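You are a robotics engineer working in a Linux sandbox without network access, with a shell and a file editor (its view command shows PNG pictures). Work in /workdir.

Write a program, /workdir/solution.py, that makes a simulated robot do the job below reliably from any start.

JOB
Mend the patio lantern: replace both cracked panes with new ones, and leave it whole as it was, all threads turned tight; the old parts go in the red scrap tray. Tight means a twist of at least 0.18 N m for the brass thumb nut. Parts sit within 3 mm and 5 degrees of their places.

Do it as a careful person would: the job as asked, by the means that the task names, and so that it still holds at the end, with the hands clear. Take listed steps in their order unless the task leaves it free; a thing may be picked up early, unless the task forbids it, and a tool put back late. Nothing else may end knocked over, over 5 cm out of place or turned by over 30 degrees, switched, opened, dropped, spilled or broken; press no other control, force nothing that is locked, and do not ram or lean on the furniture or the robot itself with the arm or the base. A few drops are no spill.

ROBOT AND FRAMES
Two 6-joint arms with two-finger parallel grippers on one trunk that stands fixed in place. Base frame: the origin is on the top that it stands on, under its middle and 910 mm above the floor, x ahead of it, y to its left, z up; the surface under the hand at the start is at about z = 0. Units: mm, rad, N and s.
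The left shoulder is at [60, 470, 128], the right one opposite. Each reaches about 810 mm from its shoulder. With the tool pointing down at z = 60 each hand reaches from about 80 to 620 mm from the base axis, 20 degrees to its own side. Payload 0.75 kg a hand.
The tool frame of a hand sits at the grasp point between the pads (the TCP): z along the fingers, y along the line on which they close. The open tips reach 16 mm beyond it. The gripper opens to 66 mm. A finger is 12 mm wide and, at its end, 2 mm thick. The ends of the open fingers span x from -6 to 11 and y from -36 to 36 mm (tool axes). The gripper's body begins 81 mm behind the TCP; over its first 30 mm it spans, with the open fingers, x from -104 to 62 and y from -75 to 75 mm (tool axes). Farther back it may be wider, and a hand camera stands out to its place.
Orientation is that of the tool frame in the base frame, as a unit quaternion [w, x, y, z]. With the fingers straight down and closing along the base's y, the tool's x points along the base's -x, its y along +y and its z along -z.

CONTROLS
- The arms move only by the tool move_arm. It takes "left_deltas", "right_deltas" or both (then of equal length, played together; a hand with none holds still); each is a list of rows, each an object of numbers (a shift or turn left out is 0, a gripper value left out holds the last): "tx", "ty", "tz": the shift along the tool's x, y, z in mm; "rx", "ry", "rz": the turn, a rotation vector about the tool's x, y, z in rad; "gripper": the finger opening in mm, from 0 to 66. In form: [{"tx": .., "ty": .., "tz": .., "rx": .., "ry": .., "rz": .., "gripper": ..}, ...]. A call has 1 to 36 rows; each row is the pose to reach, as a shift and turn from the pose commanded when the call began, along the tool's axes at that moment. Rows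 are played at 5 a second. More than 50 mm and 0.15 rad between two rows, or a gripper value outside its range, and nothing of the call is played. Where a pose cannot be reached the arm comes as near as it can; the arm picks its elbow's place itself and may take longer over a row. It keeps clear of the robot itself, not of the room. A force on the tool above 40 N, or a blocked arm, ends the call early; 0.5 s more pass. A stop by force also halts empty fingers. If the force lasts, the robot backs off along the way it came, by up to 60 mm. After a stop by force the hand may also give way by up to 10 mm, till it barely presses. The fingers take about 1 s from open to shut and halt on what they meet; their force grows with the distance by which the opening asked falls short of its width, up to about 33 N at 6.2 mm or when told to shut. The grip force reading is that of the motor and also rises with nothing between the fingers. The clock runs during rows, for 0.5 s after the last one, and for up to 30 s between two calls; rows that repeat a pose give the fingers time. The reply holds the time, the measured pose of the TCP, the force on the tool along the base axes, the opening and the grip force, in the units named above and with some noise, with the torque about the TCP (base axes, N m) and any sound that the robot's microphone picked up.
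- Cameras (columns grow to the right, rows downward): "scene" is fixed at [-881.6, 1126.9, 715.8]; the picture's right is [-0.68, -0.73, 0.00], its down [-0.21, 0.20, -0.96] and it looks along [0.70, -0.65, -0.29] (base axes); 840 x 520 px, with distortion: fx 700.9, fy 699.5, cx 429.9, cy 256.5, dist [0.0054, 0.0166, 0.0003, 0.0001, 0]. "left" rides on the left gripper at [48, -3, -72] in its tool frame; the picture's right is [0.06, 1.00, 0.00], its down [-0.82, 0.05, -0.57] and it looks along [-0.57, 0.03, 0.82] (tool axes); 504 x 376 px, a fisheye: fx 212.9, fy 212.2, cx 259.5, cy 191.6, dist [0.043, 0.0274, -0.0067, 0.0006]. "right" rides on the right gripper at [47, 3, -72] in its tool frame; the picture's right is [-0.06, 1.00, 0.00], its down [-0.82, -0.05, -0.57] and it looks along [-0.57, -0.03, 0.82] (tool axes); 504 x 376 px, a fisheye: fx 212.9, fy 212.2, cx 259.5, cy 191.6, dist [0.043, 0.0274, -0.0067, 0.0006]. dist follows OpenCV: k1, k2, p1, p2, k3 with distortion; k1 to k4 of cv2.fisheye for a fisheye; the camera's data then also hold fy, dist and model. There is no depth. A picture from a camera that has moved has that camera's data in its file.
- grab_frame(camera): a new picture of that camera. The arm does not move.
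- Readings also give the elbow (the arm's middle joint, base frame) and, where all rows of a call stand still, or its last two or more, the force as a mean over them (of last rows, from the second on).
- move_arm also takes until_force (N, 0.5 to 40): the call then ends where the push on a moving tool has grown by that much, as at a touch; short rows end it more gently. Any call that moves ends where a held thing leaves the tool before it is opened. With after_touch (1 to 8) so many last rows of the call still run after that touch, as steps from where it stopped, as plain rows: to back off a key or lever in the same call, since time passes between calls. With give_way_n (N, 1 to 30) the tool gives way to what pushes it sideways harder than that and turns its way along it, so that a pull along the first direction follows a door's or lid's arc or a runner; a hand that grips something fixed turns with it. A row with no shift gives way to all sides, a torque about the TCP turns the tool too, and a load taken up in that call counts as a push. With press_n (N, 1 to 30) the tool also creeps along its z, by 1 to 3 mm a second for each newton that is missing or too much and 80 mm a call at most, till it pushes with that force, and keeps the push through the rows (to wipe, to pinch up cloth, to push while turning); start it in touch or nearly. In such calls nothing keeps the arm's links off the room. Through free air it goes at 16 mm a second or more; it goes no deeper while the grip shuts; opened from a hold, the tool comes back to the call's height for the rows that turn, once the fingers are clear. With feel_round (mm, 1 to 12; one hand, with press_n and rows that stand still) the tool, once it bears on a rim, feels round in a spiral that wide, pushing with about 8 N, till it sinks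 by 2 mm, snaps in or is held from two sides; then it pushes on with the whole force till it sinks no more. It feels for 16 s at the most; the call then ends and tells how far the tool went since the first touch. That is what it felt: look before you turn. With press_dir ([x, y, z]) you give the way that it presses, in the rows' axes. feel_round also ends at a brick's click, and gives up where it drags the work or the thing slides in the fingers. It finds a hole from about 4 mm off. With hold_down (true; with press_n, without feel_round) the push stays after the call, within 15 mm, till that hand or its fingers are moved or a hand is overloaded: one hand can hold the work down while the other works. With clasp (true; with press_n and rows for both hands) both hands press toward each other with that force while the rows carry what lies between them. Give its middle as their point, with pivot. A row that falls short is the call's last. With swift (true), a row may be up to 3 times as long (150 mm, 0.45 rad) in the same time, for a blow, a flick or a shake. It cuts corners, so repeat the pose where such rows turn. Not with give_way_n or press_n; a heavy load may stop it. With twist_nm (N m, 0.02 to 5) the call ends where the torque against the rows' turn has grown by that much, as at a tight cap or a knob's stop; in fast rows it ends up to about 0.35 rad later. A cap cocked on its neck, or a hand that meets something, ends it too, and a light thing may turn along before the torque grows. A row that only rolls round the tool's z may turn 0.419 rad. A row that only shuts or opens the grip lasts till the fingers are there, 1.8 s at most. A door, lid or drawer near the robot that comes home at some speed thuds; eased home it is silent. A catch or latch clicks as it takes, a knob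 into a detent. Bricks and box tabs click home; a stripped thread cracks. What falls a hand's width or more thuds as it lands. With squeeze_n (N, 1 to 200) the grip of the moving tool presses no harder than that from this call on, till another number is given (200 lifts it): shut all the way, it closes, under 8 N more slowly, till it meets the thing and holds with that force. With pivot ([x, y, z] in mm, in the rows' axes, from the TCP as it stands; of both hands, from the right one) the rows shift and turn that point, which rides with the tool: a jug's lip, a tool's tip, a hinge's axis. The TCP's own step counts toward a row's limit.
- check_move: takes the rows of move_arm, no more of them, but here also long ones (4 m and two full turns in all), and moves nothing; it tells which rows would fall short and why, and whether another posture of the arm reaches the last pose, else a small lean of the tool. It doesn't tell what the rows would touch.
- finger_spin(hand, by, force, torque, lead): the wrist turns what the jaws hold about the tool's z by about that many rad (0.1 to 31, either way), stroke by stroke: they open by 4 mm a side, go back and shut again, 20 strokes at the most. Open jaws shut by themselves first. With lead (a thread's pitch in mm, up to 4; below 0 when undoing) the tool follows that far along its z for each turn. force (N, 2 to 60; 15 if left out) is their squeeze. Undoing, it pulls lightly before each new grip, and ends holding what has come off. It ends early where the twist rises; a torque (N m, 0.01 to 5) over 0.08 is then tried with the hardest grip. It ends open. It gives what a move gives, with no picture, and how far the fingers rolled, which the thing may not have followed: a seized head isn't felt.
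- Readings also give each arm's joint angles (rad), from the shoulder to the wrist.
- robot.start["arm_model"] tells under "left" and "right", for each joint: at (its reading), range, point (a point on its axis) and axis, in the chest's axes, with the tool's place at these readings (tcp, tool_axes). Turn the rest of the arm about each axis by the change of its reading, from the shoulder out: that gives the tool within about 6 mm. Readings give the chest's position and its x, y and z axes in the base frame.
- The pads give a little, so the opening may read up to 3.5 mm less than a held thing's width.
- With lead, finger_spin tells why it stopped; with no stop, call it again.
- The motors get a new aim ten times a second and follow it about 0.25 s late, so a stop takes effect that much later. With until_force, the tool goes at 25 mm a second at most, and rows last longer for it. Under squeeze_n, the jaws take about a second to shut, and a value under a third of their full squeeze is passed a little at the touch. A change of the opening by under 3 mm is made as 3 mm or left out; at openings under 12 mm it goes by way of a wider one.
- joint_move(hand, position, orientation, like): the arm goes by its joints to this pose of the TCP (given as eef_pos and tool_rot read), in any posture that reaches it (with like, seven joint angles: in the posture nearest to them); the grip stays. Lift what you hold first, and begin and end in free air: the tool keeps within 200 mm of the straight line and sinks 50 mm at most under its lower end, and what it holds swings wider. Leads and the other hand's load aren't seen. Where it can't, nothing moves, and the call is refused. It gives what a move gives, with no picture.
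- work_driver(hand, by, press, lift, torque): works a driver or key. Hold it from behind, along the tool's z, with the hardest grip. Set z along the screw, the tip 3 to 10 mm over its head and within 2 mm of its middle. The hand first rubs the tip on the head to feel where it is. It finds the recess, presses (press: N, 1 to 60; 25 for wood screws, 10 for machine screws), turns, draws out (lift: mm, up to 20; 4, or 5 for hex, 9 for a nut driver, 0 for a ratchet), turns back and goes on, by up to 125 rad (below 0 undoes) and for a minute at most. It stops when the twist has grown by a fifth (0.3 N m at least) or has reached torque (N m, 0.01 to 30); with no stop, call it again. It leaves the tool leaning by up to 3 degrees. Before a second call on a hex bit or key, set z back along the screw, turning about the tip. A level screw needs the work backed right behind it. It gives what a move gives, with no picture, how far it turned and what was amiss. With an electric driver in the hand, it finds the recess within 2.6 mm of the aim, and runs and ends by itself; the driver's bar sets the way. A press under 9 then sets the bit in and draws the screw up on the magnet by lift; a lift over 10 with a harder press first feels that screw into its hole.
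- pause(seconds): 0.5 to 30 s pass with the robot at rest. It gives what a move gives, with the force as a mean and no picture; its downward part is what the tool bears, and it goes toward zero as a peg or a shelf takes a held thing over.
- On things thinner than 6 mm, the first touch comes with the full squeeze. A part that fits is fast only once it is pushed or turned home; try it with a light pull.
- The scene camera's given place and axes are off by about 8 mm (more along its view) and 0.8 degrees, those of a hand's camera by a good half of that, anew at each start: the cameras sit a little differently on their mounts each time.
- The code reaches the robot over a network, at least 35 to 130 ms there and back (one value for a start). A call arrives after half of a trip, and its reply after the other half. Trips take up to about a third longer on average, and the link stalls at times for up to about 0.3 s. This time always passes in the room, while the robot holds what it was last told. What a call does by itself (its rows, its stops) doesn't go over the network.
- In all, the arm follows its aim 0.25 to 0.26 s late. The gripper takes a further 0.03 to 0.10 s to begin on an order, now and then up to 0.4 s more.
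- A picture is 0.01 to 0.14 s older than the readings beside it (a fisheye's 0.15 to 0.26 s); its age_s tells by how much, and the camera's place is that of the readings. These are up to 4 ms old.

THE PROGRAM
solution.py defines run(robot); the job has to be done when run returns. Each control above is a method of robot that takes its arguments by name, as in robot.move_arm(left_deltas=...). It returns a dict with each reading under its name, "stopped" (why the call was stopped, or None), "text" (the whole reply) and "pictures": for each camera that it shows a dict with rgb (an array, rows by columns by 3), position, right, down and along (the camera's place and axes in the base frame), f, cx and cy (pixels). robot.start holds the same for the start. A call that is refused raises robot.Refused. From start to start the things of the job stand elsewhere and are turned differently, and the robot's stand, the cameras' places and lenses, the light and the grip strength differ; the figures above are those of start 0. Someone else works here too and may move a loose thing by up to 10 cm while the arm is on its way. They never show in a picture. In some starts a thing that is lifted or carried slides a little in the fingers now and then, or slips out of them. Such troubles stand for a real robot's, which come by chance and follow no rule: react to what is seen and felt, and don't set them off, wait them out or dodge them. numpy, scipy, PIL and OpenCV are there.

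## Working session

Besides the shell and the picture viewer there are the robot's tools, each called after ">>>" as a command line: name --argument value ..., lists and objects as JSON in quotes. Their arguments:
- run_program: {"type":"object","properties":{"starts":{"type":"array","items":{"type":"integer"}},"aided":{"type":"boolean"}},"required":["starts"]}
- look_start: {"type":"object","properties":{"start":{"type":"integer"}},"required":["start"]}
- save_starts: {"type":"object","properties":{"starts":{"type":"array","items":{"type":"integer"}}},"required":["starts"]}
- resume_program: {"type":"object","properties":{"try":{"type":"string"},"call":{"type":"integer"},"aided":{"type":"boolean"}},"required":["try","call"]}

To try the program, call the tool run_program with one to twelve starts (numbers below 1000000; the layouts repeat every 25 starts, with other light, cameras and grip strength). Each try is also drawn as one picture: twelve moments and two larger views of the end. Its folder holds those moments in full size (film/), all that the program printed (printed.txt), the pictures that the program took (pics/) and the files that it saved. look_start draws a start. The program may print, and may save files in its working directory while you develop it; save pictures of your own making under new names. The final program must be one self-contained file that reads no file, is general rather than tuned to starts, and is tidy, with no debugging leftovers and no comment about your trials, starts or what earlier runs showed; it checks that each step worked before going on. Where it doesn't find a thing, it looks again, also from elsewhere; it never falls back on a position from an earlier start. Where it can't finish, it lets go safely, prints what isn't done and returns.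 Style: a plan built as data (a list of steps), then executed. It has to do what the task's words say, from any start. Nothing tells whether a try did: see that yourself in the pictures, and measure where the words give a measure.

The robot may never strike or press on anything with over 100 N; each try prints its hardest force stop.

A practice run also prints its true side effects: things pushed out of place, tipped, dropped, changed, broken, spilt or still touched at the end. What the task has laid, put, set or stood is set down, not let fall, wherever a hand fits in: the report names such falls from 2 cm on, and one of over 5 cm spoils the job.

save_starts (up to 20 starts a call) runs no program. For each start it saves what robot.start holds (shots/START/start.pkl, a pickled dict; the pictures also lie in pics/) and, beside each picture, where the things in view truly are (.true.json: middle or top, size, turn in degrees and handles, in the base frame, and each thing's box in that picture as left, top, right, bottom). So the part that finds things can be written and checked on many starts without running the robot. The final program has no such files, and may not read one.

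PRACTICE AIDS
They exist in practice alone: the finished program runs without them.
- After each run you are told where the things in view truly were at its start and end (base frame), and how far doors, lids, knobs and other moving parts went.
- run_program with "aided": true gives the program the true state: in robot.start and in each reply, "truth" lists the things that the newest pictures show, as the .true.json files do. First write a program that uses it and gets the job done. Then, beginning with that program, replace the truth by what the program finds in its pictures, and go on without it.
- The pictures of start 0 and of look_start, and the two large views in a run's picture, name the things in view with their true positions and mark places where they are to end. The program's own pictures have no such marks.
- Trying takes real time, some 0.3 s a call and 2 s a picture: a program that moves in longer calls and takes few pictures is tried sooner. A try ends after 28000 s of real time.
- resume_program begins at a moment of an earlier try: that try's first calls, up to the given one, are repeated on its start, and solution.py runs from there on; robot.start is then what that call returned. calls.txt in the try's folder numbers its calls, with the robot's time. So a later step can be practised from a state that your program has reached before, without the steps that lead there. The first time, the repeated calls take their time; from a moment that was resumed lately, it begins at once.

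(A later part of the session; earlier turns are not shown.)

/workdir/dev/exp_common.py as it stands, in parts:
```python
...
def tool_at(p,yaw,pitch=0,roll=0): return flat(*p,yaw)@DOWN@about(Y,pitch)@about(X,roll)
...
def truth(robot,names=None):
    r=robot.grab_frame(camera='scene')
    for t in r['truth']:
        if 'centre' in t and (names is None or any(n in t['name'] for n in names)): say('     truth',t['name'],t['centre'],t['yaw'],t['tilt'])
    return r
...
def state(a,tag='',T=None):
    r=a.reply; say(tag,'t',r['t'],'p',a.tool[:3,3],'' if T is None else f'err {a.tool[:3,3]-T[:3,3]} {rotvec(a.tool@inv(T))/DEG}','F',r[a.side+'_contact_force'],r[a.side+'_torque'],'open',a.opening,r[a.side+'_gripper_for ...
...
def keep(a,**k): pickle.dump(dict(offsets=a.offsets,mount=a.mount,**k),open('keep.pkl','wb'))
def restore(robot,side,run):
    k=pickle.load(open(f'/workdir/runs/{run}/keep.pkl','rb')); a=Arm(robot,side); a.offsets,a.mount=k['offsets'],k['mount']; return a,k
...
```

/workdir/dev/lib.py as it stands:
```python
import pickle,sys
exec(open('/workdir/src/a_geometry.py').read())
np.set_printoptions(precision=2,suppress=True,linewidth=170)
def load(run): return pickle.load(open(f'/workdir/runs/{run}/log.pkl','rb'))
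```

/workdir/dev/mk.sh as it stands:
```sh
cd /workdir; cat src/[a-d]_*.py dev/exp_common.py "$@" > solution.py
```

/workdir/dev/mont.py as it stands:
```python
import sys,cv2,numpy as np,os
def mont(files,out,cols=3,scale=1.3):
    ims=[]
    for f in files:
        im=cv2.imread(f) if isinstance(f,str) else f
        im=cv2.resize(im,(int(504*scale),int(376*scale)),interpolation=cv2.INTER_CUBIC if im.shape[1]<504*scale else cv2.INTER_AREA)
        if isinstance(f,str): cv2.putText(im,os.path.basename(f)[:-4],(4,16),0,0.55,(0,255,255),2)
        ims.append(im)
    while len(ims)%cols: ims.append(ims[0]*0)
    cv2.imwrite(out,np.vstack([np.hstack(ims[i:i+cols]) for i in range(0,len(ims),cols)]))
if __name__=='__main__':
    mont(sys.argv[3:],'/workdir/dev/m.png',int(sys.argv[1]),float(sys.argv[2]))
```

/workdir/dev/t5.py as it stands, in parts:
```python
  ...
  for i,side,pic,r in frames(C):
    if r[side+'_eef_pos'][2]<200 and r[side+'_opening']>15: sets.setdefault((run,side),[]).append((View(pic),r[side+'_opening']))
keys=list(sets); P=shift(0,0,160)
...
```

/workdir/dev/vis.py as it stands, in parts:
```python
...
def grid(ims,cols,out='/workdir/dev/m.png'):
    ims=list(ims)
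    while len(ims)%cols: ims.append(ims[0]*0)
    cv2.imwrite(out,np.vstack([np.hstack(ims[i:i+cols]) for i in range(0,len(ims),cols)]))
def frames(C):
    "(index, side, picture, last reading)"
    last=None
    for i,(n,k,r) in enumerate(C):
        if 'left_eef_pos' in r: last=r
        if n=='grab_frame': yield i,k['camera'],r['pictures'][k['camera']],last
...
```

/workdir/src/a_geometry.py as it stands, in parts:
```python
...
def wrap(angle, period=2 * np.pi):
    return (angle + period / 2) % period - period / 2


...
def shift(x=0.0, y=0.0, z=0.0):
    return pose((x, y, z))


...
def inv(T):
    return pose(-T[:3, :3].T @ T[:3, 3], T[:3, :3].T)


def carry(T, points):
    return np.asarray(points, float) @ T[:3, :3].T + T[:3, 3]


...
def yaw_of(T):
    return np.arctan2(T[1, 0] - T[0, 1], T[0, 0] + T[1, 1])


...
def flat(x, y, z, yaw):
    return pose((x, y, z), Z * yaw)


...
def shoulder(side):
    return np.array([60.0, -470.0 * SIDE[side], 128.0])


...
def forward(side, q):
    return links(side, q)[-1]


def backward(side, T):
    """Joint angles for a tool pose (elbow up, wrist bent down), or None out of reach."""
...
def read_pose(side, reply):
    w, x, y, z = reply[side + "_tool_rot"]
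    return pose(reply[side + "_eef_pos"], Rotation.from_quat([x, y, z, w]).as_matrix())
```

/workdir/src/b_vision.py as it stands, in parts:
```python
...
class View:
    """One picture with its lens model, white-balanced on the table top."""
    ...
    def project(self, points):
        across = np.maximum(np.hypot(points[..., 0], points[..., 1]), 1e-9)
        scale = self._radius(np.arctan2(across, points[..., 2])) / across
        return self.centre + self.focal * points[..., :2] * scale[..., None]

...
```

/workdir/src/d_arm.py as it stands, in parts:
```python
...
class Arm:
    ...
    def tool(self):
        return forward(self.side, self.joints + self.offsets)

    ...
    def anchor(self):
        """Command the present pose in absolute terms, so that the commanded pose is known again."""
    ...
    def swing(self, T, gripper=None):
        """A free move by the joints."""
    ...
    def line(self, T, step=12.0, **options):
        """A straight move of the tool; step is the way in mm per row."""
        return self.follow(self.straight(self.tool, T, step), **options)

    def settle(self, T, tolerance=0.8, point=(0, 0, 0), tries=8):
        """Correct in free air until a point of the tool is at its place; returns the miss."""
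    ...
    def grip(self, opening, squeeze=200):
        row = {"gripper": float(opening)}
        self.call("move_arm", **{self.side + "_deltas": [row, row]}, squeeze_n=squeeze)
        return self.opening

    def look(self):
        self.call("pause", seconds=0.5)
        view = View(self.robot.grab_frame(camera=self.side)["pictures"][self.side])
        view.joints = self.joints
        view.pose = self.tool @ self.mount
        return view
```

>>> run_program --starts '[8]' --aided true

```text
start 8: the program ran to its end; ended at 369 s after 189 calls; force stops 0; side effects: none; picture: runs/016_start8/film.png
truly, at the start (base frame, mm): patio lantern middle [202.0, -149.0, 85.0], turned -152.0 degrees; lantern pane middle [221.0, 62.0, 65.0], turned -96.0 degrees; lantern pane middle [274.0, 56.0, 65.0], turned -96.0 degrees; lantern pane middle [225.0, -193.0, 85.0], turned -152.0 degrees; lantern pane middle [246.0, -126.0, 85.0], turned -62.0 degrees; lantern frame middle [202.0, -149.0, 148.0], turned -152.0 degrees; lantern roof middle [202.0, -149.0, 189.0], turned -152.0 degrees; brass thumb nut middle [224.0, -78.0, 165.0], turned -152.0 degrees; brass thumb nut middle [180.0, -220.0, 165.0], turned -152.0 degrees; cracked pane middle [178.0, -105.0, 85.0], turned -152.0 degrees; scrap tray top [289.0, -431.0, 4.0], turned -85.0 degrees; red scrap tray middle [289.0, -431.0, 15.0], turned -85.0 degrees
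truly, at the end (base frame, mm): patio lantern middle [201.0, -150.0, 85.0], turned -152.0 degrees; lantern pane middle [221.0, 62.0, 65.0], turned -96.0 degrees; lantern pane middle [274.0, 56.0, 65.0], turned -96.0 degrees; lantern pane middle [225.0, -194.0, 85.0], turned -152.0 degrees; lantern pane middle [246.0, -127.0, 85.0], turned -62.0 degrees; lantern frame middle [202.0, -150.0, 148.0], turned -152.0 degrees; lantern roof middle [449.0, -324.0, 52.0], turned 160.0 degrees; brass thumb nut middle [382.0, -257.0, 9.0], turned 56.0 degrees; brass thumb nut middle [333.0, -258.0, 9.0], turned 55.0 degrees; cracked pane middle [178.0, -106.0, 85.0], turned -152.0 degrees; cracked pane middle [157.0, -173.0, 85.0], turned -62.0 degrees; pane block middle [247.0, 59.0, 17.0], turned -96.0 degrees; red scrap tray middle [289.0, -431.0, 15.0], turned -85.0 degrees
```

```bash
cd /workdir && cat runs/016_start8/out.txt | cut -c1-200 | grep -v rolled; ls runs/016_start8/pics | grep right.png | tr '\n' ' '
```

```text
mount [-6.76  4.12 -5.18 -0.35 -0.36 -0.19] 0.8952380952380953
offsets [-2.48 -0.02  0.01  3.51  2.41 -2.48] [ 0.02 -0.03 -0.  ] res [0.73 0.66 0.42 0.45 0.35 0.06]
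  pnp [-2.32  1.26  0.21] [ 0.03 -0.52 -0.67] 89 82 0.68
0.17705770859004102
settled t 61.8 p [ 177.95 -218.67  175.42] err [ 0.1   0.03 -0.29] [ 0.04 -0.09 -0.2 ] F [0.6, 0.7, -0.8] [0.13, -0.01, -0.01] open 35.7 0.0
pull t 121.3 p [ 176.76 -219.19  181.8 ] err [-1.09 -0.49  1.74] [ -0.26   0.12 -46.79] F [1.4, 0.0, -16.5] [0.18, -0.12, 0.06] open 23.4 15.9
     truth brass thumb nut [223.0, -79.0, 165.0] -152.0 0
     truth brass thumb nut [179.0, -221.0, 171.0] -73.0 0
pull t 134.4 p [ 177.32 -219.17  186.3 ] err [-0.53 -0.47  5.37] [ -0.27   0.12 -47.1 ] F [0.6, -0.5, -2.1] [0.05, 0.01, 0.01] open 23.4 13.1
     truth brass thumb nut [223.0, -79.0, 165.0] -152.0 0
     truth brass thumb nut [179.0, -221.0, 176.0] -119.0 0
up t 136.2 p [ 176.86 -219.42  194.3 ] err [-1.   -0.72 13.37] [ -0.18   0.22 -47.15] F [-0.4, 0.7, -0.9] [0.03, -0.01, 0.01] open 23.4 12.9
     truth brass thumb nut [223.0, -79.0, 165.0] -152.0 0
     truth brass thumb nut [179.0, -222.0, 184.0] -119.0 0
place 26 t 158.9 p [ 329.8  -260.96   26.45] err [-0.2  -0.96  0.45] [ 0.01  0.16 -0.12] F [1.1, 0.6, 1.6] [-0.08, 0.12, -0.02] open 23.4 12.5
place 22 t 160.0 p [ 329.86 -260.92   22.57] err [-0.14 -0.92  0.57] [-0.04  0.26 -0.15] F [1.5, 0.8, 2.6] [-0.12, 0.14, -0.02] open 23.4 12.4
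place 19 t 160.9 p [ 329.72 -260.7    19.47] err [-0.28 -0.7   0.47] [-0.07  0.25 -0.32] F [1.2, 0.6, 1.6] [-0.11, 0.13, -0.03] open 23.4 12.5
place 17 t 161.8 p [ 329.46 -260.58   18.33] err [-0.54 -0.58  1.33] [-0.03  0.01 -0.2 ] F [1.1, 0.4, 11.5] [-0.15, 0.14, -0.05] open 23.4 12.9
     truth brass thumb nut [223.0, -79.0, 165.0] -152.0 0
     truth brass thumb nut [333.0, -258.0, 9.0] 55.0 0
  pnp [ 0.82 -0.28 -0.3 ] [-0.36 -0.25 -0.59] 217 200 0.35
0.4003699572898869
settled t 185.9 p [224.71 -78.51 175.81] err [ 0.13 -0.23  0.61] [-0.07  0.04 -0.11] F [0.0, 0.4, 0.0] [0.01, 0.03, 0.0] open 35.7 0.0
pull t 244.3 p [223.77 -79.07 180.31] err [-0.81 -0.78  0.76] [  0.04   0.12 -46.21] F [-0.2, -1.5, -11.3] [0.04, -0.12, -0.02] open 23.4 12.0
     truth brass thumb nut [223.0, -80.0, 172.0] -71.0 0
pull t 257.3 p [223.27 -78.96 183.81] err [-1.32 -0.67  3.39] [  0.02   0.11 -46.53] F [-0.8, -0.6, -3.0] [0.03, -0.09, 0.0] open 23.4 12.6
     truth brass thumb nut [223.0, -79.0, 175.0] -115.0 0
up t 259.1 p [222.92 -79.22 191.87] err [-1.67 -0.93 11.45] [ -0.22   0.22 -46.43] F [1.0, 2.4, 0.2] [-0.08, 0.0, 0.0] open 23.4 13.1
     truth brass thumb nut [222.0, -80.0, 183.0] -115.0 0
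     truth brass thumb nut [333.0, -258.0, 9.0] 55.0 0
place 26 t 282.5 p [ 379.69 -260.73   26.11] err [-0.31 -0.73  0.11] [ 0.07 -0.03 -0.23] F [0.4, 0.9, 1.9] [-0.08, 0.12, -0.01] open 23.4 12.9
place 22 t 283.6 p [ 379.19 -260.97   22.05] err [-0.81 -0.97  0.05] [-0.25  0.23 -0.14] F [-1.6, -0.6, 0.7] [-0.1, 0.12, -0.03] open 23.4 13.1
place 19 t 284.5 p [ 379.6  -260.19   19.79] err [-0.4  -0.19  0.79] [ 0.06 -0.17 -0.18] F [0.8, 0.4, 2.1] [-0.09, 0.14, -0.02] open 23.4 12.4
place 17 t 285.4 p [ 380.01 -260.11   19.49] err [ 0.01 -0.11  2.49] [ 0.06 -0.17 -0.18] F [-4.3, -4.2, 2.5] [-0.09, 0.07, 0.0] open 23.4 12.4
     truth brass thumb nut [382.0, -257.0, 9.0] 56.0 0
     truth brass thumb nut [333.0, -258.0, 9.0] 55.0 0
roof t 301.8 p [ 201.2  -148.63  196.21] err [-0.77  0.36  0.21] [-0.05  0.19 -0.11] F [0.6, 2.9, 2.8] [-0.29, 0.18, -0.03] open 33.2 33.5
roof up t 304.6 p [ 201.27 -149.03  198.2 ] err [-0.7  -0.04 -1.8 ] [-0.14  0.13  0.07] F [-0.2, -2.1, -5.8] [0.2, -0.01, 0.03] open 33.2 33.0
roof up t 306.3 p [ 200.83 -149.19  202.86] err [-1.13 -0.2  -2.14] [-0.25  0.34 -0.02] F [0.3, -0.8, -5.4] [0.22, -0.01, -0.05] open 33.2 33.0
roof up t 308.5 p [ 202.32 -148.71  213.59] err [ 0.35  0.27 -1.41] [-0.23  0.09 -0.06] F [-0.2, -0.5, -3.7] [0.14, -0.03, -0.01] open 33.2 33.2
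roof up t 310.8 p [ 202.36 -149.29  229.9 ] err [ 0.39 -0.31 -0.1 ] [-0.48  0.08  0.04] F [0.1, -0.4, -2.6] [-0.02, 0.0, 0.01] open 33.2 32.5
roof up t 313.0 p [ 201.86 -149.68  279.1 ] err [-0.11 -0.69 -0.9 ] [-0.5   0.04 -0.05] F [-0.7, -1.0, -3.4] [0.07, 0.01, 0.03] open 33.2 33.0
     truth lantern roof [203.0, -151.0, 272.0] -152.0 0
place 50 t 324.1 p [ 442.79 -330.16   60.36] err [ 2.79 -0.16 10.36] [ 0.27 -0.75 -0.21] F [-0.1, -2.1, 19.9] [0.22, 0.49, -0.01] open 33.2 33.1
place 46 t 325.6 p [ 443.96 -329.69   59.76] err [ 3.96  0.31 13.76] [ 0.58 -1.42  0.  ] F [-1.1, -2.3, 24.4] [0.27, 0.38, -0.1] open 33.2 32.7
place 43 t 327.2 p [ 444.28 -329.65   59.42] err [ 4.28  0.35 16.42] [ 0.6  -1.65 -0.01] F [-1.9, -2.8, 29.3] [0.36, 0.48, 0.01] open 33.2 33.2
place 41 t 328.9 p [ 444.59 -329.61   58.88] err [ 4.59  0.39 17.88] [ 0.62 -1.88 -0.03] F [-4.2, -4.6, 29.0] [0.37, 0.52, 0.09] open 33.2 32.9
     truth lantern roof [449.0, -323.0, 52.0] 160.0 10
000_right.png 005_right.png 009_right.png 013_right.png 018_right.png 024_right.png 028_right.png 033_right.png 081_right.png 085_right.png 091_right.png 095_right.png 104_right.png 110_right.png 151_right.png 155_right.png 161_right.png 164_right.png 173_right.png 177_right.png 182_right.png 189_right.png 193_right.png 203_right.png 207_right.png 210_right.png 215_right.png 220_right.png 
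```

```bash
cd /workdir && python3 dev/mont.py 3 1.2 $(for i in 091 193 203 207 210 215 220 085 189; do echo runs/016_start8/pics/${i}_right.png; done)
```

```text
(no output)
```

View /workdir/dev/m.png

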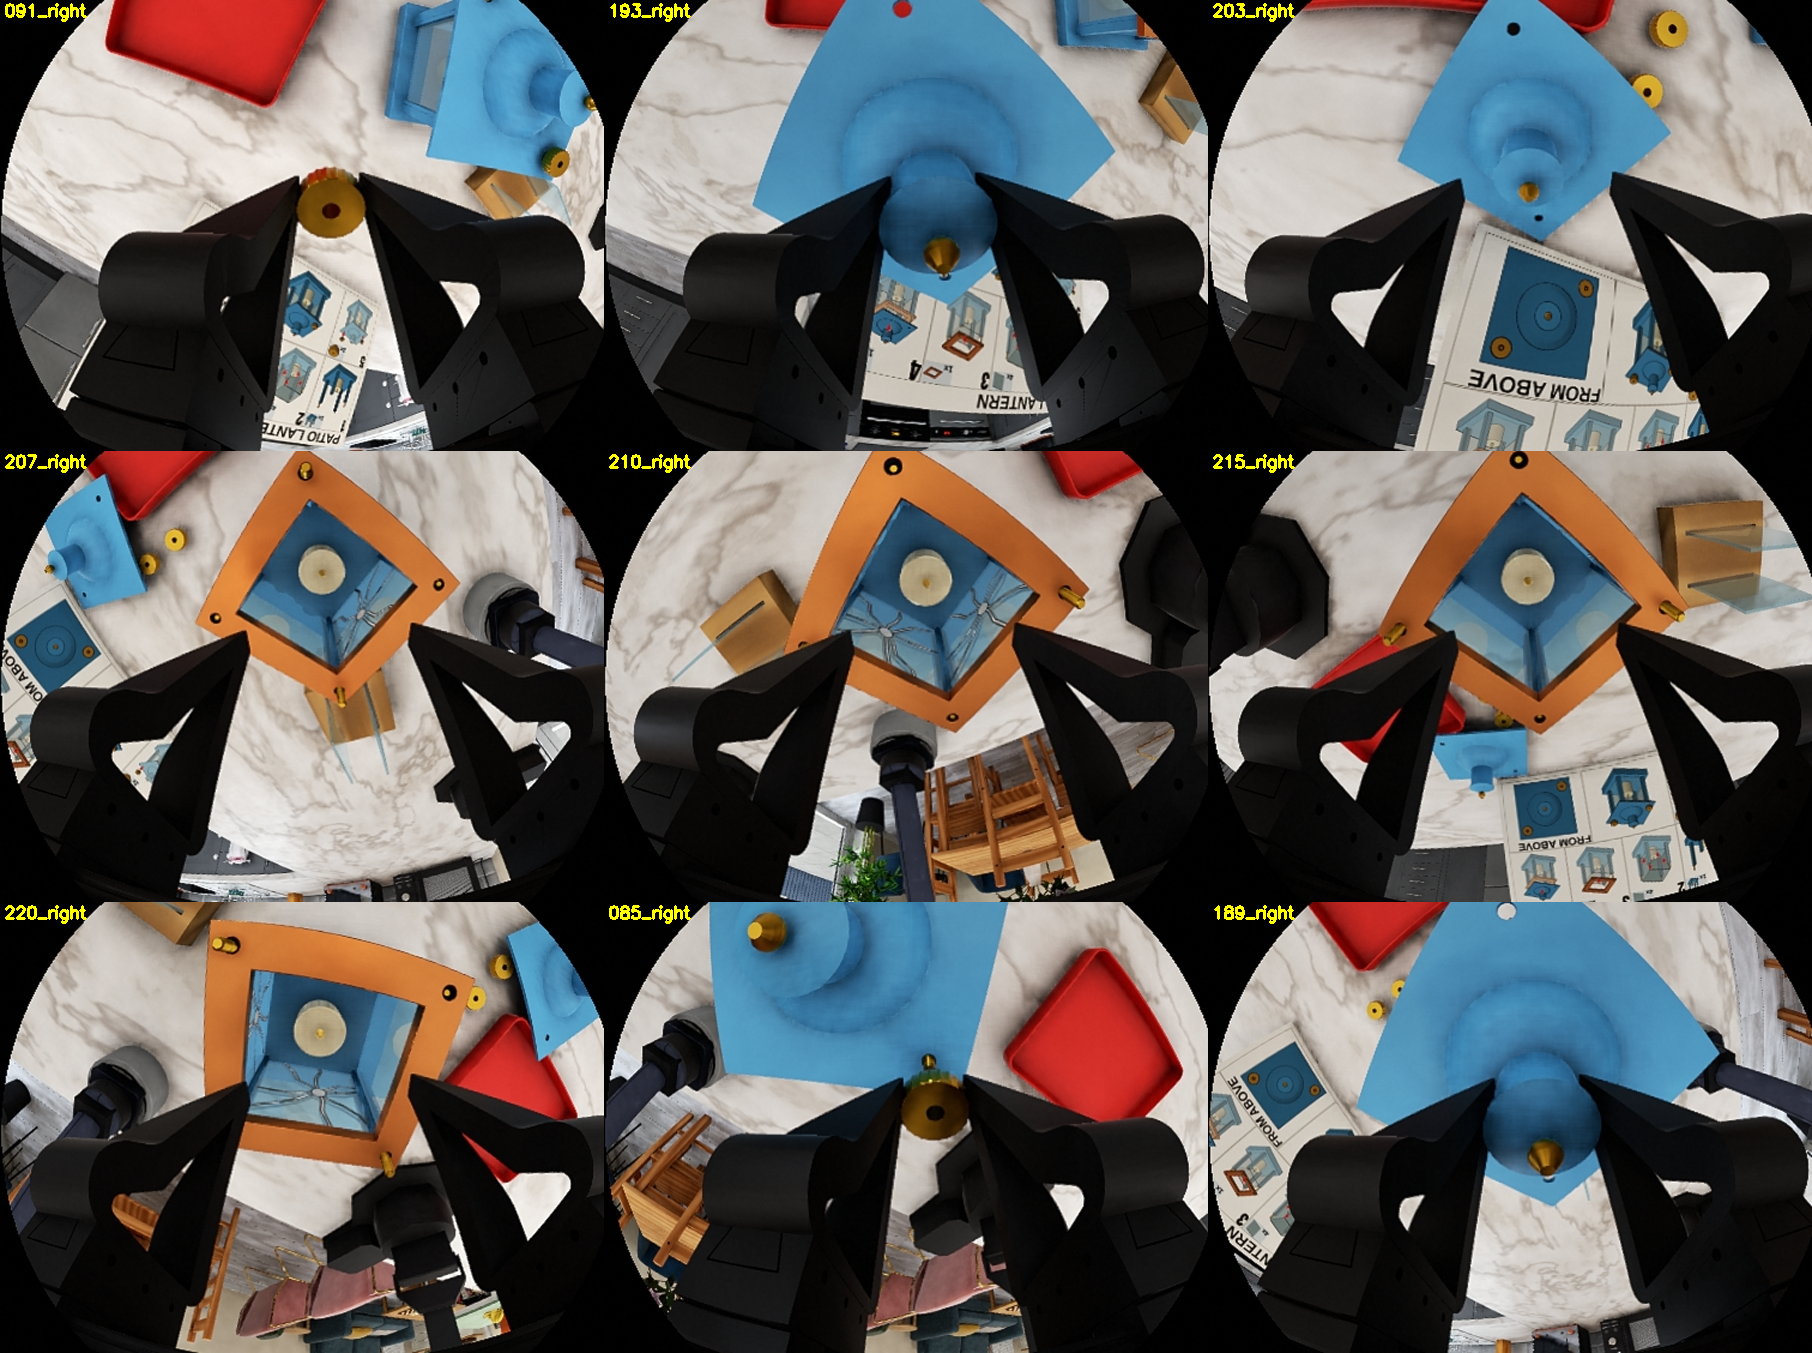

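```bash
cd /workdir && cat > dev/exp12.py <<'EOF'
def main(robot):
    a,k=restore(robot,'right','016_start8'); a.anchor(); L=k['L']; L=shift(-0.5,-0.3,0)@L
    c=L[:3,3]; yaw=yaw_of(L); az=np.arctan2(*(c-shoulder('right'))[1::-1])
    # bar at local +x
    p=carry(L,(52.5,0,154)); ty=wrap(yaw+np.pi/2-az,np.pi)+az
    T=tool_at(p,ty); a.swing(shift(0,0,50)@T,40); a.look(); a.line(T,6); a.settle(T); a.look(); a.grip(0); state(a,'frame',T); a.look()
    G=inv(L)@T
    for dz in (3,6,12,25,50):
        U=shift(0,0,dz)@T; a.line(U,3); state(a,'up',U); truth(robot,['frame']); a.look()
    P=flat(400,-110,-143+200,yaw)@G; a.swing(P); a.look(); P=shift(0,0,-170)@P; a.line(P,20)
    for dz in (-20,-24,-26,-28):
        U=shift(0,0,dz)@P; a.line(U,4,relax=False); state(a,f'place {dz}',U); truth(robot,['frame'])
    a.grip(40); a.line(shift(0,0,60)@U); a.look(); a.line(shift(0,0,220)@U,25)
    for yw,d,z in ((0,0,230),(np.pi/2,0,190),(np.pi,0,190),(-np.pi/2,0,190),(0,0,190)):
        ty=wrap(yaw+yw-az)+az
        a.swing(tool_at((c[0],c[1],z),ty),66); a.look()
    for loc in ((0,-50),(50,0)):
        p=carry(L,(*loc,165)); ty=wrap(yaw+(0 if loc[0]==0 else np.pi/2)-az,np.pi)+az
        a.swing(tool_at(p+[0,0,30],ty),30); a.line(tool_at(p,ty)); a.look(); a.line(tool_at(p+[0,0,30],ty))
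EOF
sh dev/mk.sh dev/exp12.py
```

```text
(no output)
```

>>> resume_program --try "016_start8" --call 189 --aided true

```text
start 8: the program ran to its end; ended at 483 s after 74 calls; force stops 0; side effects: none; picture: runs/017_start8/film.png
truly, at the start (base frame, mm): patio lantern middle [202.0, -149.0, 85.0], turned -152.0 degrees; lantern pane middle [221.0, 62.0, 65.0], turned -96.0 degrees; lantern pane middle [274.0, 56.0, 65.0], turned -96.0 degrees; lantern pane middle [225.0, -193.0, 85.0], turned -152.0 degrees; lantern pane middle [246.0, -126.0, 85.0], turned -62.0 degrees; lantern frame middle [202.0, -149.0, 148.0], turned -152.0 degrees; lantern roof middle [202.0, -149.0, 189.0], turned -152.0 degrees; brass thumb nut middle [224.0, -78.0, 165.0], turned -152.0 degrees; brass thumb nut middle [180.0, -220.0, 165.0], turned -152.0 degrees; cracked pane middle [178.0, -105.0, 85.0], turned -152.0 degrees; scrap tray top [289.0, -431.0, 4.0], turned -85.0 degrees; red scrap tray middle [289.0, -431.0, 15.0], turned -85.0 degrees
truly, at the end (base frame, mm): patio lantern middle [201.0, -150.0, 85.0], turned -152.0 degrees; lantern pane middle [221.0, 62.0, 65.0], turned -96.0 degrees; lantern pane middle [274.0, 56.0, 65.0], turned -96.0 degrees; lantern pane middle [225.0, -194.0, 85.0], turned -152.0 degrees; lantern pane middle [246.0, -127.0, 85.0], turned -62.0 degrees; lantern frame middle [400.0, -104.0, 5.0], turned -152.0 degrees; lantern roof middle [449.0, -324.0, 52.0], turned 160.0 degrees; brass thumb nut middle [382.0, -257.0, 9.0], turned 56.0 degrees; brass thumb nut middle [333.0, -258.0, 9.0], turned 55.0 degrees; cracked pane middle [178.0, -106.0, 85.0], turned -152.0 degrees; cracked pane middle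 [157.0, -173.0, 85.0], turned -62.0 degrees; pane block middle [247.0, 59.0, 17.0], turned -96.0 degrees; red scrap tray middle [289.0, -431.0, 15.0], turned -85.0 degrees
```

```bash
cd /workdir && d=$(ls -d runs/017*); cat $d/out.txt | cut -c1-200; ls $d/pics | grep right.png | tr '\n' ' '
```

```text
frame t 382.9 p [ 154.92 -173.81  154.29] err [-0.17  0.06  0.29] [-0.29 -0.01 -0.16] F [-1.0, 0.1, 0.5] [-0.01, 0.13, 0.02] open 21.3 33.2
up t 385.7 p [ 154.83 -174.73  155.17] err [-0.25 -0.86 -1.83] [-0.34  0.32 -0.14] F [-0.2, 1.5, 0.4] [-0.17, 0.09, 0.03] open 21.3 33.7
     truth lantern frame [202.0, -151.0, 149.0] -152.0 0
up t 388.9 p [ 154.95 -174.33  158.48] err [-0.13 -0.45 -1.52] [-0.51 -0.13 -0.01] F [0.6, 0.4, -2.6] [-0.11, 0.07, 0.0] open 21.3 33.7
     truth lantern frame [202.0, -150.0, 152.0] -152.0 0
up t 392.3 p [ 154.55 -174.53  163.96] err [-0.53 -0.66 -2.04] [-0.56  0.21 -0.03] F [0.3, 1.7, -2.4] [-0.15, 0.08, -0.01] open 21.3 32.9
     truth lantern frame [202.0, -150.0, 157.0] -152.0 0
up t 396.4 p [ 154.74 -174.7   176.41] err [-0.35 -0.82 -2.59] [-0.36  0.12  0.  ] F [0.4, 0.0, -2.0] [-0.14, 0.09, -0.01] open 21.3 33.4
     truth lantern frame [202.0, -151.0, 170.0] -152.0 0
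up t 401.1 p [ 154.88 -174.34  201.49] err [-0.2  -0.47 -2.51] [-0.41  0.07 -0.02] F [-0.6, 0.9, -2.1] [-0.15, 0.11, 0.02] open 21.3 32.8
     truth lantern frame [202.0, -150.0, 195.0] -152.0 0
place -20 t 411.6 p [ 353.05 -134.97   19.18] err [-0.57 -0.38 -1.82] [-0.36  0.33 -0.16] F [1.8, 1.4, 0.6] [-0.16, 0.19, 0.01] open 21.3 33.1
     truth lantern frame [399.0, -105.0, 13.0] -152.0 0
place -24 t 412.7 p [ 352.85 -134.74   16.42] err [-0.76 -0.15 -0.58] [0.02 0.06 0.31] F [2.6, 3.1, 0.2] [-0.2, 0.12, 0.01] open 21.3 33.2
     truth lantern frame [398.0, -105.0, 11.0] -152.0 0
place -26 t 413.8 p [ 353.82 -134.23   14.87] err [ 0.2   0.36 -0.13] [ 0.12 -0.17 -0.22] F [-2.0, -1.3, 2.5] [-0.22, 0.26, -0.02] open 21.3 33.1
     truth lantern frame [400.0, -105.0, 9.0] -152.0 0
place -28 t 414.8 p [ 353.92 -134.16   14.75] err [0.31 0.43 1.75] [ 0.06 -0.27 -0.12] F [0.8, 0.2, 8.7] [-0.34, 0.28, -0.02] open 21.3 33.0
     truth lantern frame [400.0, -104.0, 9.0] -152.0 0
227_right.png 231_right.png 234_right.png 238_right.png 242_right.png 246_right.png 250_right.png 254_right.png 258_right.png 261_right.png 274_right.png 278_right.png 283_right.png 286_right.png 289_right.png 292_right.png 298_right.png 303_right.png 
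```

```bash
cd /workdir && python3 dev/mont.py 2 1.9 $(for i in 254 283 286 298; do echo runs/017_start8/pics/${i}_right.png; done)
```

```text
(no output)
```

View /workdir/dev/m.png

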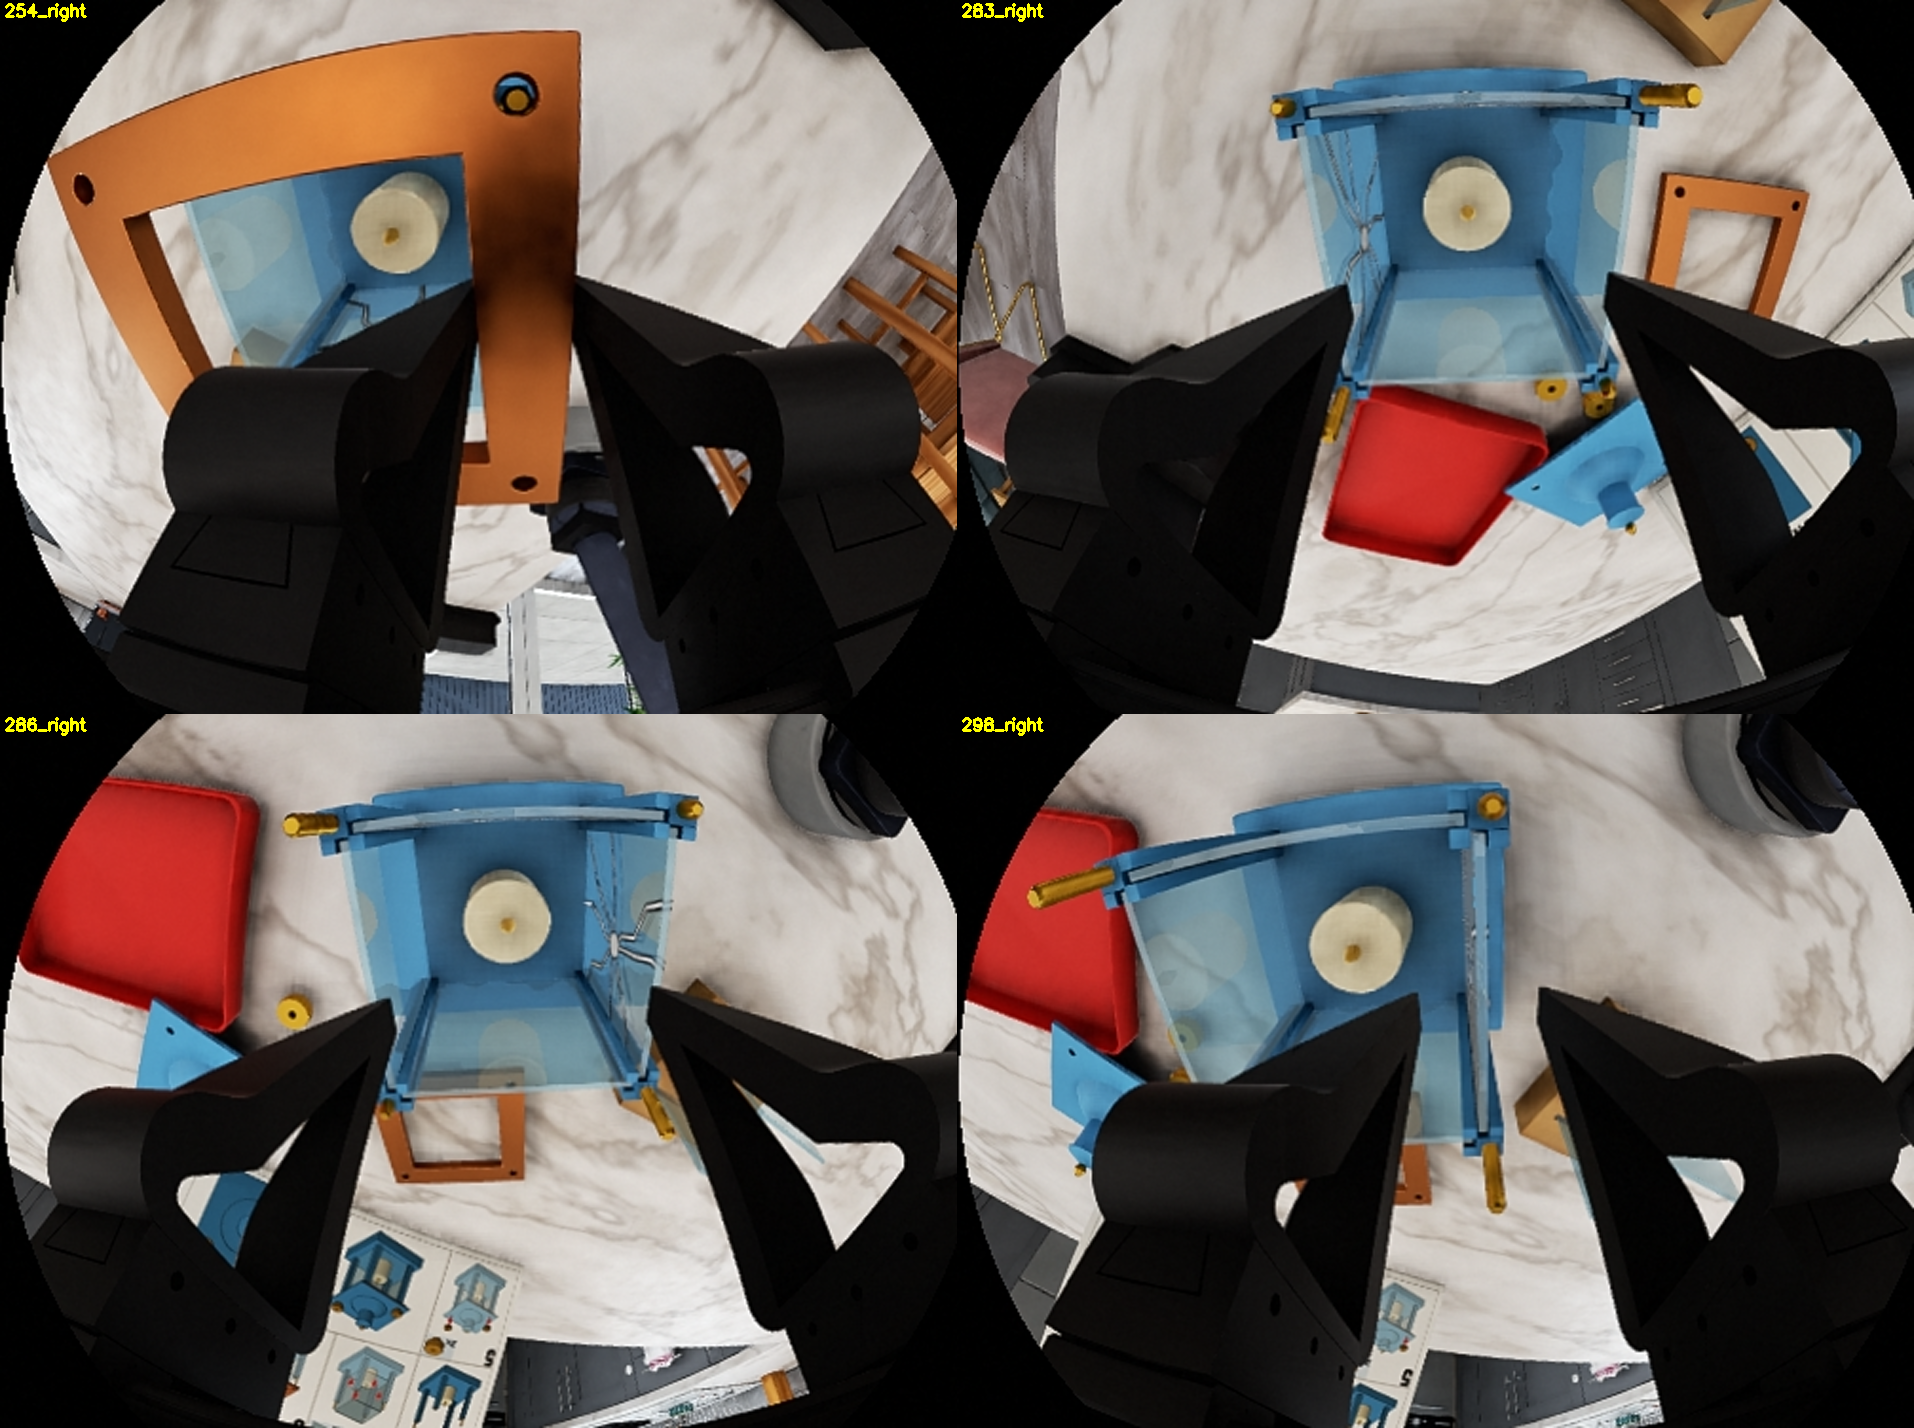

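```bash
cd /workdir && cat >> dev/vis.py <<'EOF'
exec(open('/workdir/src/c_models.py').read())
def ortho(view,M,z,x0,x1,y0,y1,res=10,step=5):
    "M: object in camera"
    xs=np.arange(x0,x1,1/res); ys=np.arange(y1,y0,-1/res); P=np.stack(np.broadcast_arrays(xs[None,:],ys[:,None],z),-1)
    px=view.project(carry(M,P)).astype(np.float32)
    im=cv2.remap(np.clip(view.rgb[...,::-1]*200,0,255).astype(np.uint8),px[...,0],px[...,1],cv2.INTER_CUBIC)
    for x in np.arange(np.ceil(x0/step)*step,x1,step):
        u=int((x-x0)*res); cv2.line(im,(u,0),(u,12),(0,0,255),1); cv2.putText(im,f'{x:.0f}',(u+2,24),0,0.4,(0,0,255),1)
        for y in np.arange(np.ceil(y0/step)*step,y1,step): cv2.circle(im,(u,int((y1-y)*res)),1,(0,0,255),-1)
    for y in np.arange(np.ceil(y0/step)*step,y1,step):
        v=int((y1-y)*res); cv2.line(im,(0,v),(12,v),(0,0,255),1); cv2.putText(im,f'{y:.0f}',(14,v+4),0,0.4,(0,0,255),1)
    return im
def views(run,cal=None,side='right'):
    C=load(run); k=pickle.load(open(f'/workdir/runs/{cal or run}/keep.pkl','rb')); out=[]
    for i,cam,pic,last in frames(C):
        if cam!=side: continue
        v=View(pic); q=backward(side,read_pose(side,last)); v.tool=forward(side,q+k['offsets']); v.pose=v.tool@k['mount']; v.joints=q; v.opening=last[side+'_opening']; v.call=i; out.append(v)
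    return out,k
EOF
cat > dev/t10.py <<'EOF'
exec(open('/workdir/dev/vis.py').read())
V,k=views('017_start8','016_start8'); L=shift(-0.5,-0.3,0)@k['L']
print(len(V))
ims=[ortho(v,inv(v.pose)@L,143,-68,68,-68,68,6.5,10) for v in (V[11],V[12],V[13],V[14])]
grid(ims,2)
EOF
python3 dev/t10.py
```

```text
17
```

View /workdir/dev/m.png

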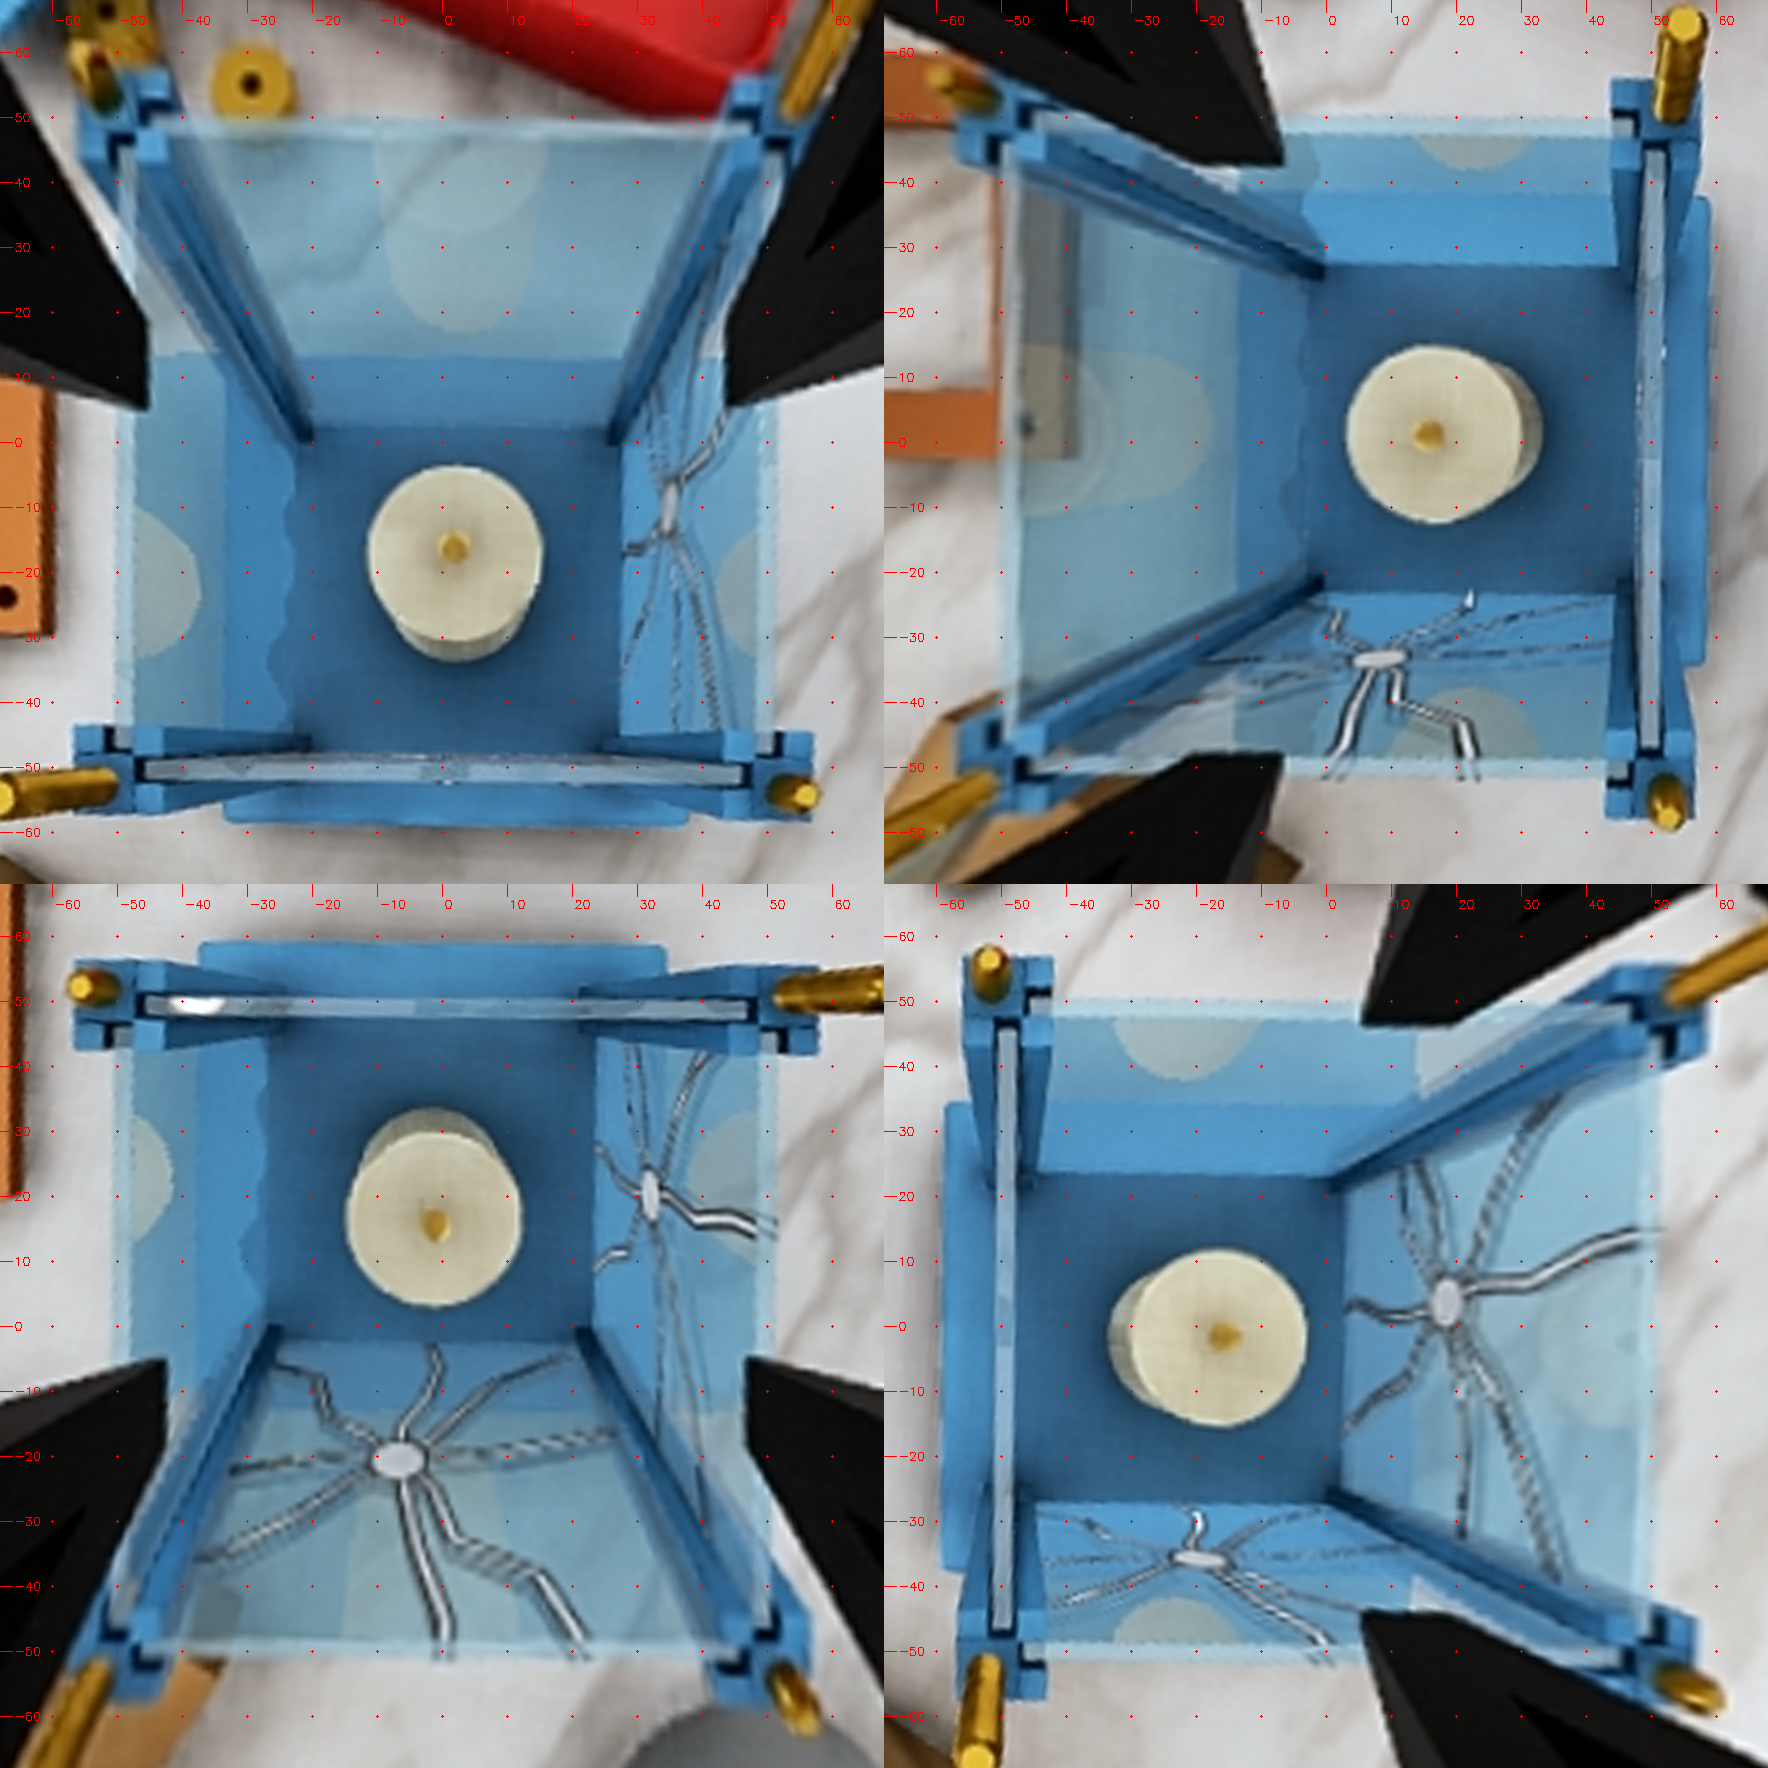

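```bash
cd /workdir && cat > dev/t11.py <<'EOF'
exec(open('/workdir/dev/vis.py').read())
V,k=views('017_start8','016_start8'); L=shift(-0.5,-0.3,0)@k['L']
ims=[ortho(V[15],inv(V[15].pose)@L,143,35,65,-65,-35,20,2),ortho(V[16],inv(V[16].pose)@L,143,35,65,-65,-35,20,2),ortho(V[16],inv(V[16].pose)@L,143,35,65,35,65,20,2)]
ims+=[ortho(V[0],inv(V[0].pose)@L,153,-75,75,-75,75,4,10),ortho(V[1],inv(V[1].pose)@L,153,-75,75,-75,75,4,10)]
v=V[7]; G=inv(L)@V[2].tool; ims+=[ortho(v,inv(v.pose)@v.tool@inv(G),153,35,65,-65,-35,20,2)]
grid(ims,3)
EOF
python3 dev/t11.py
```

```text
(no output)
```

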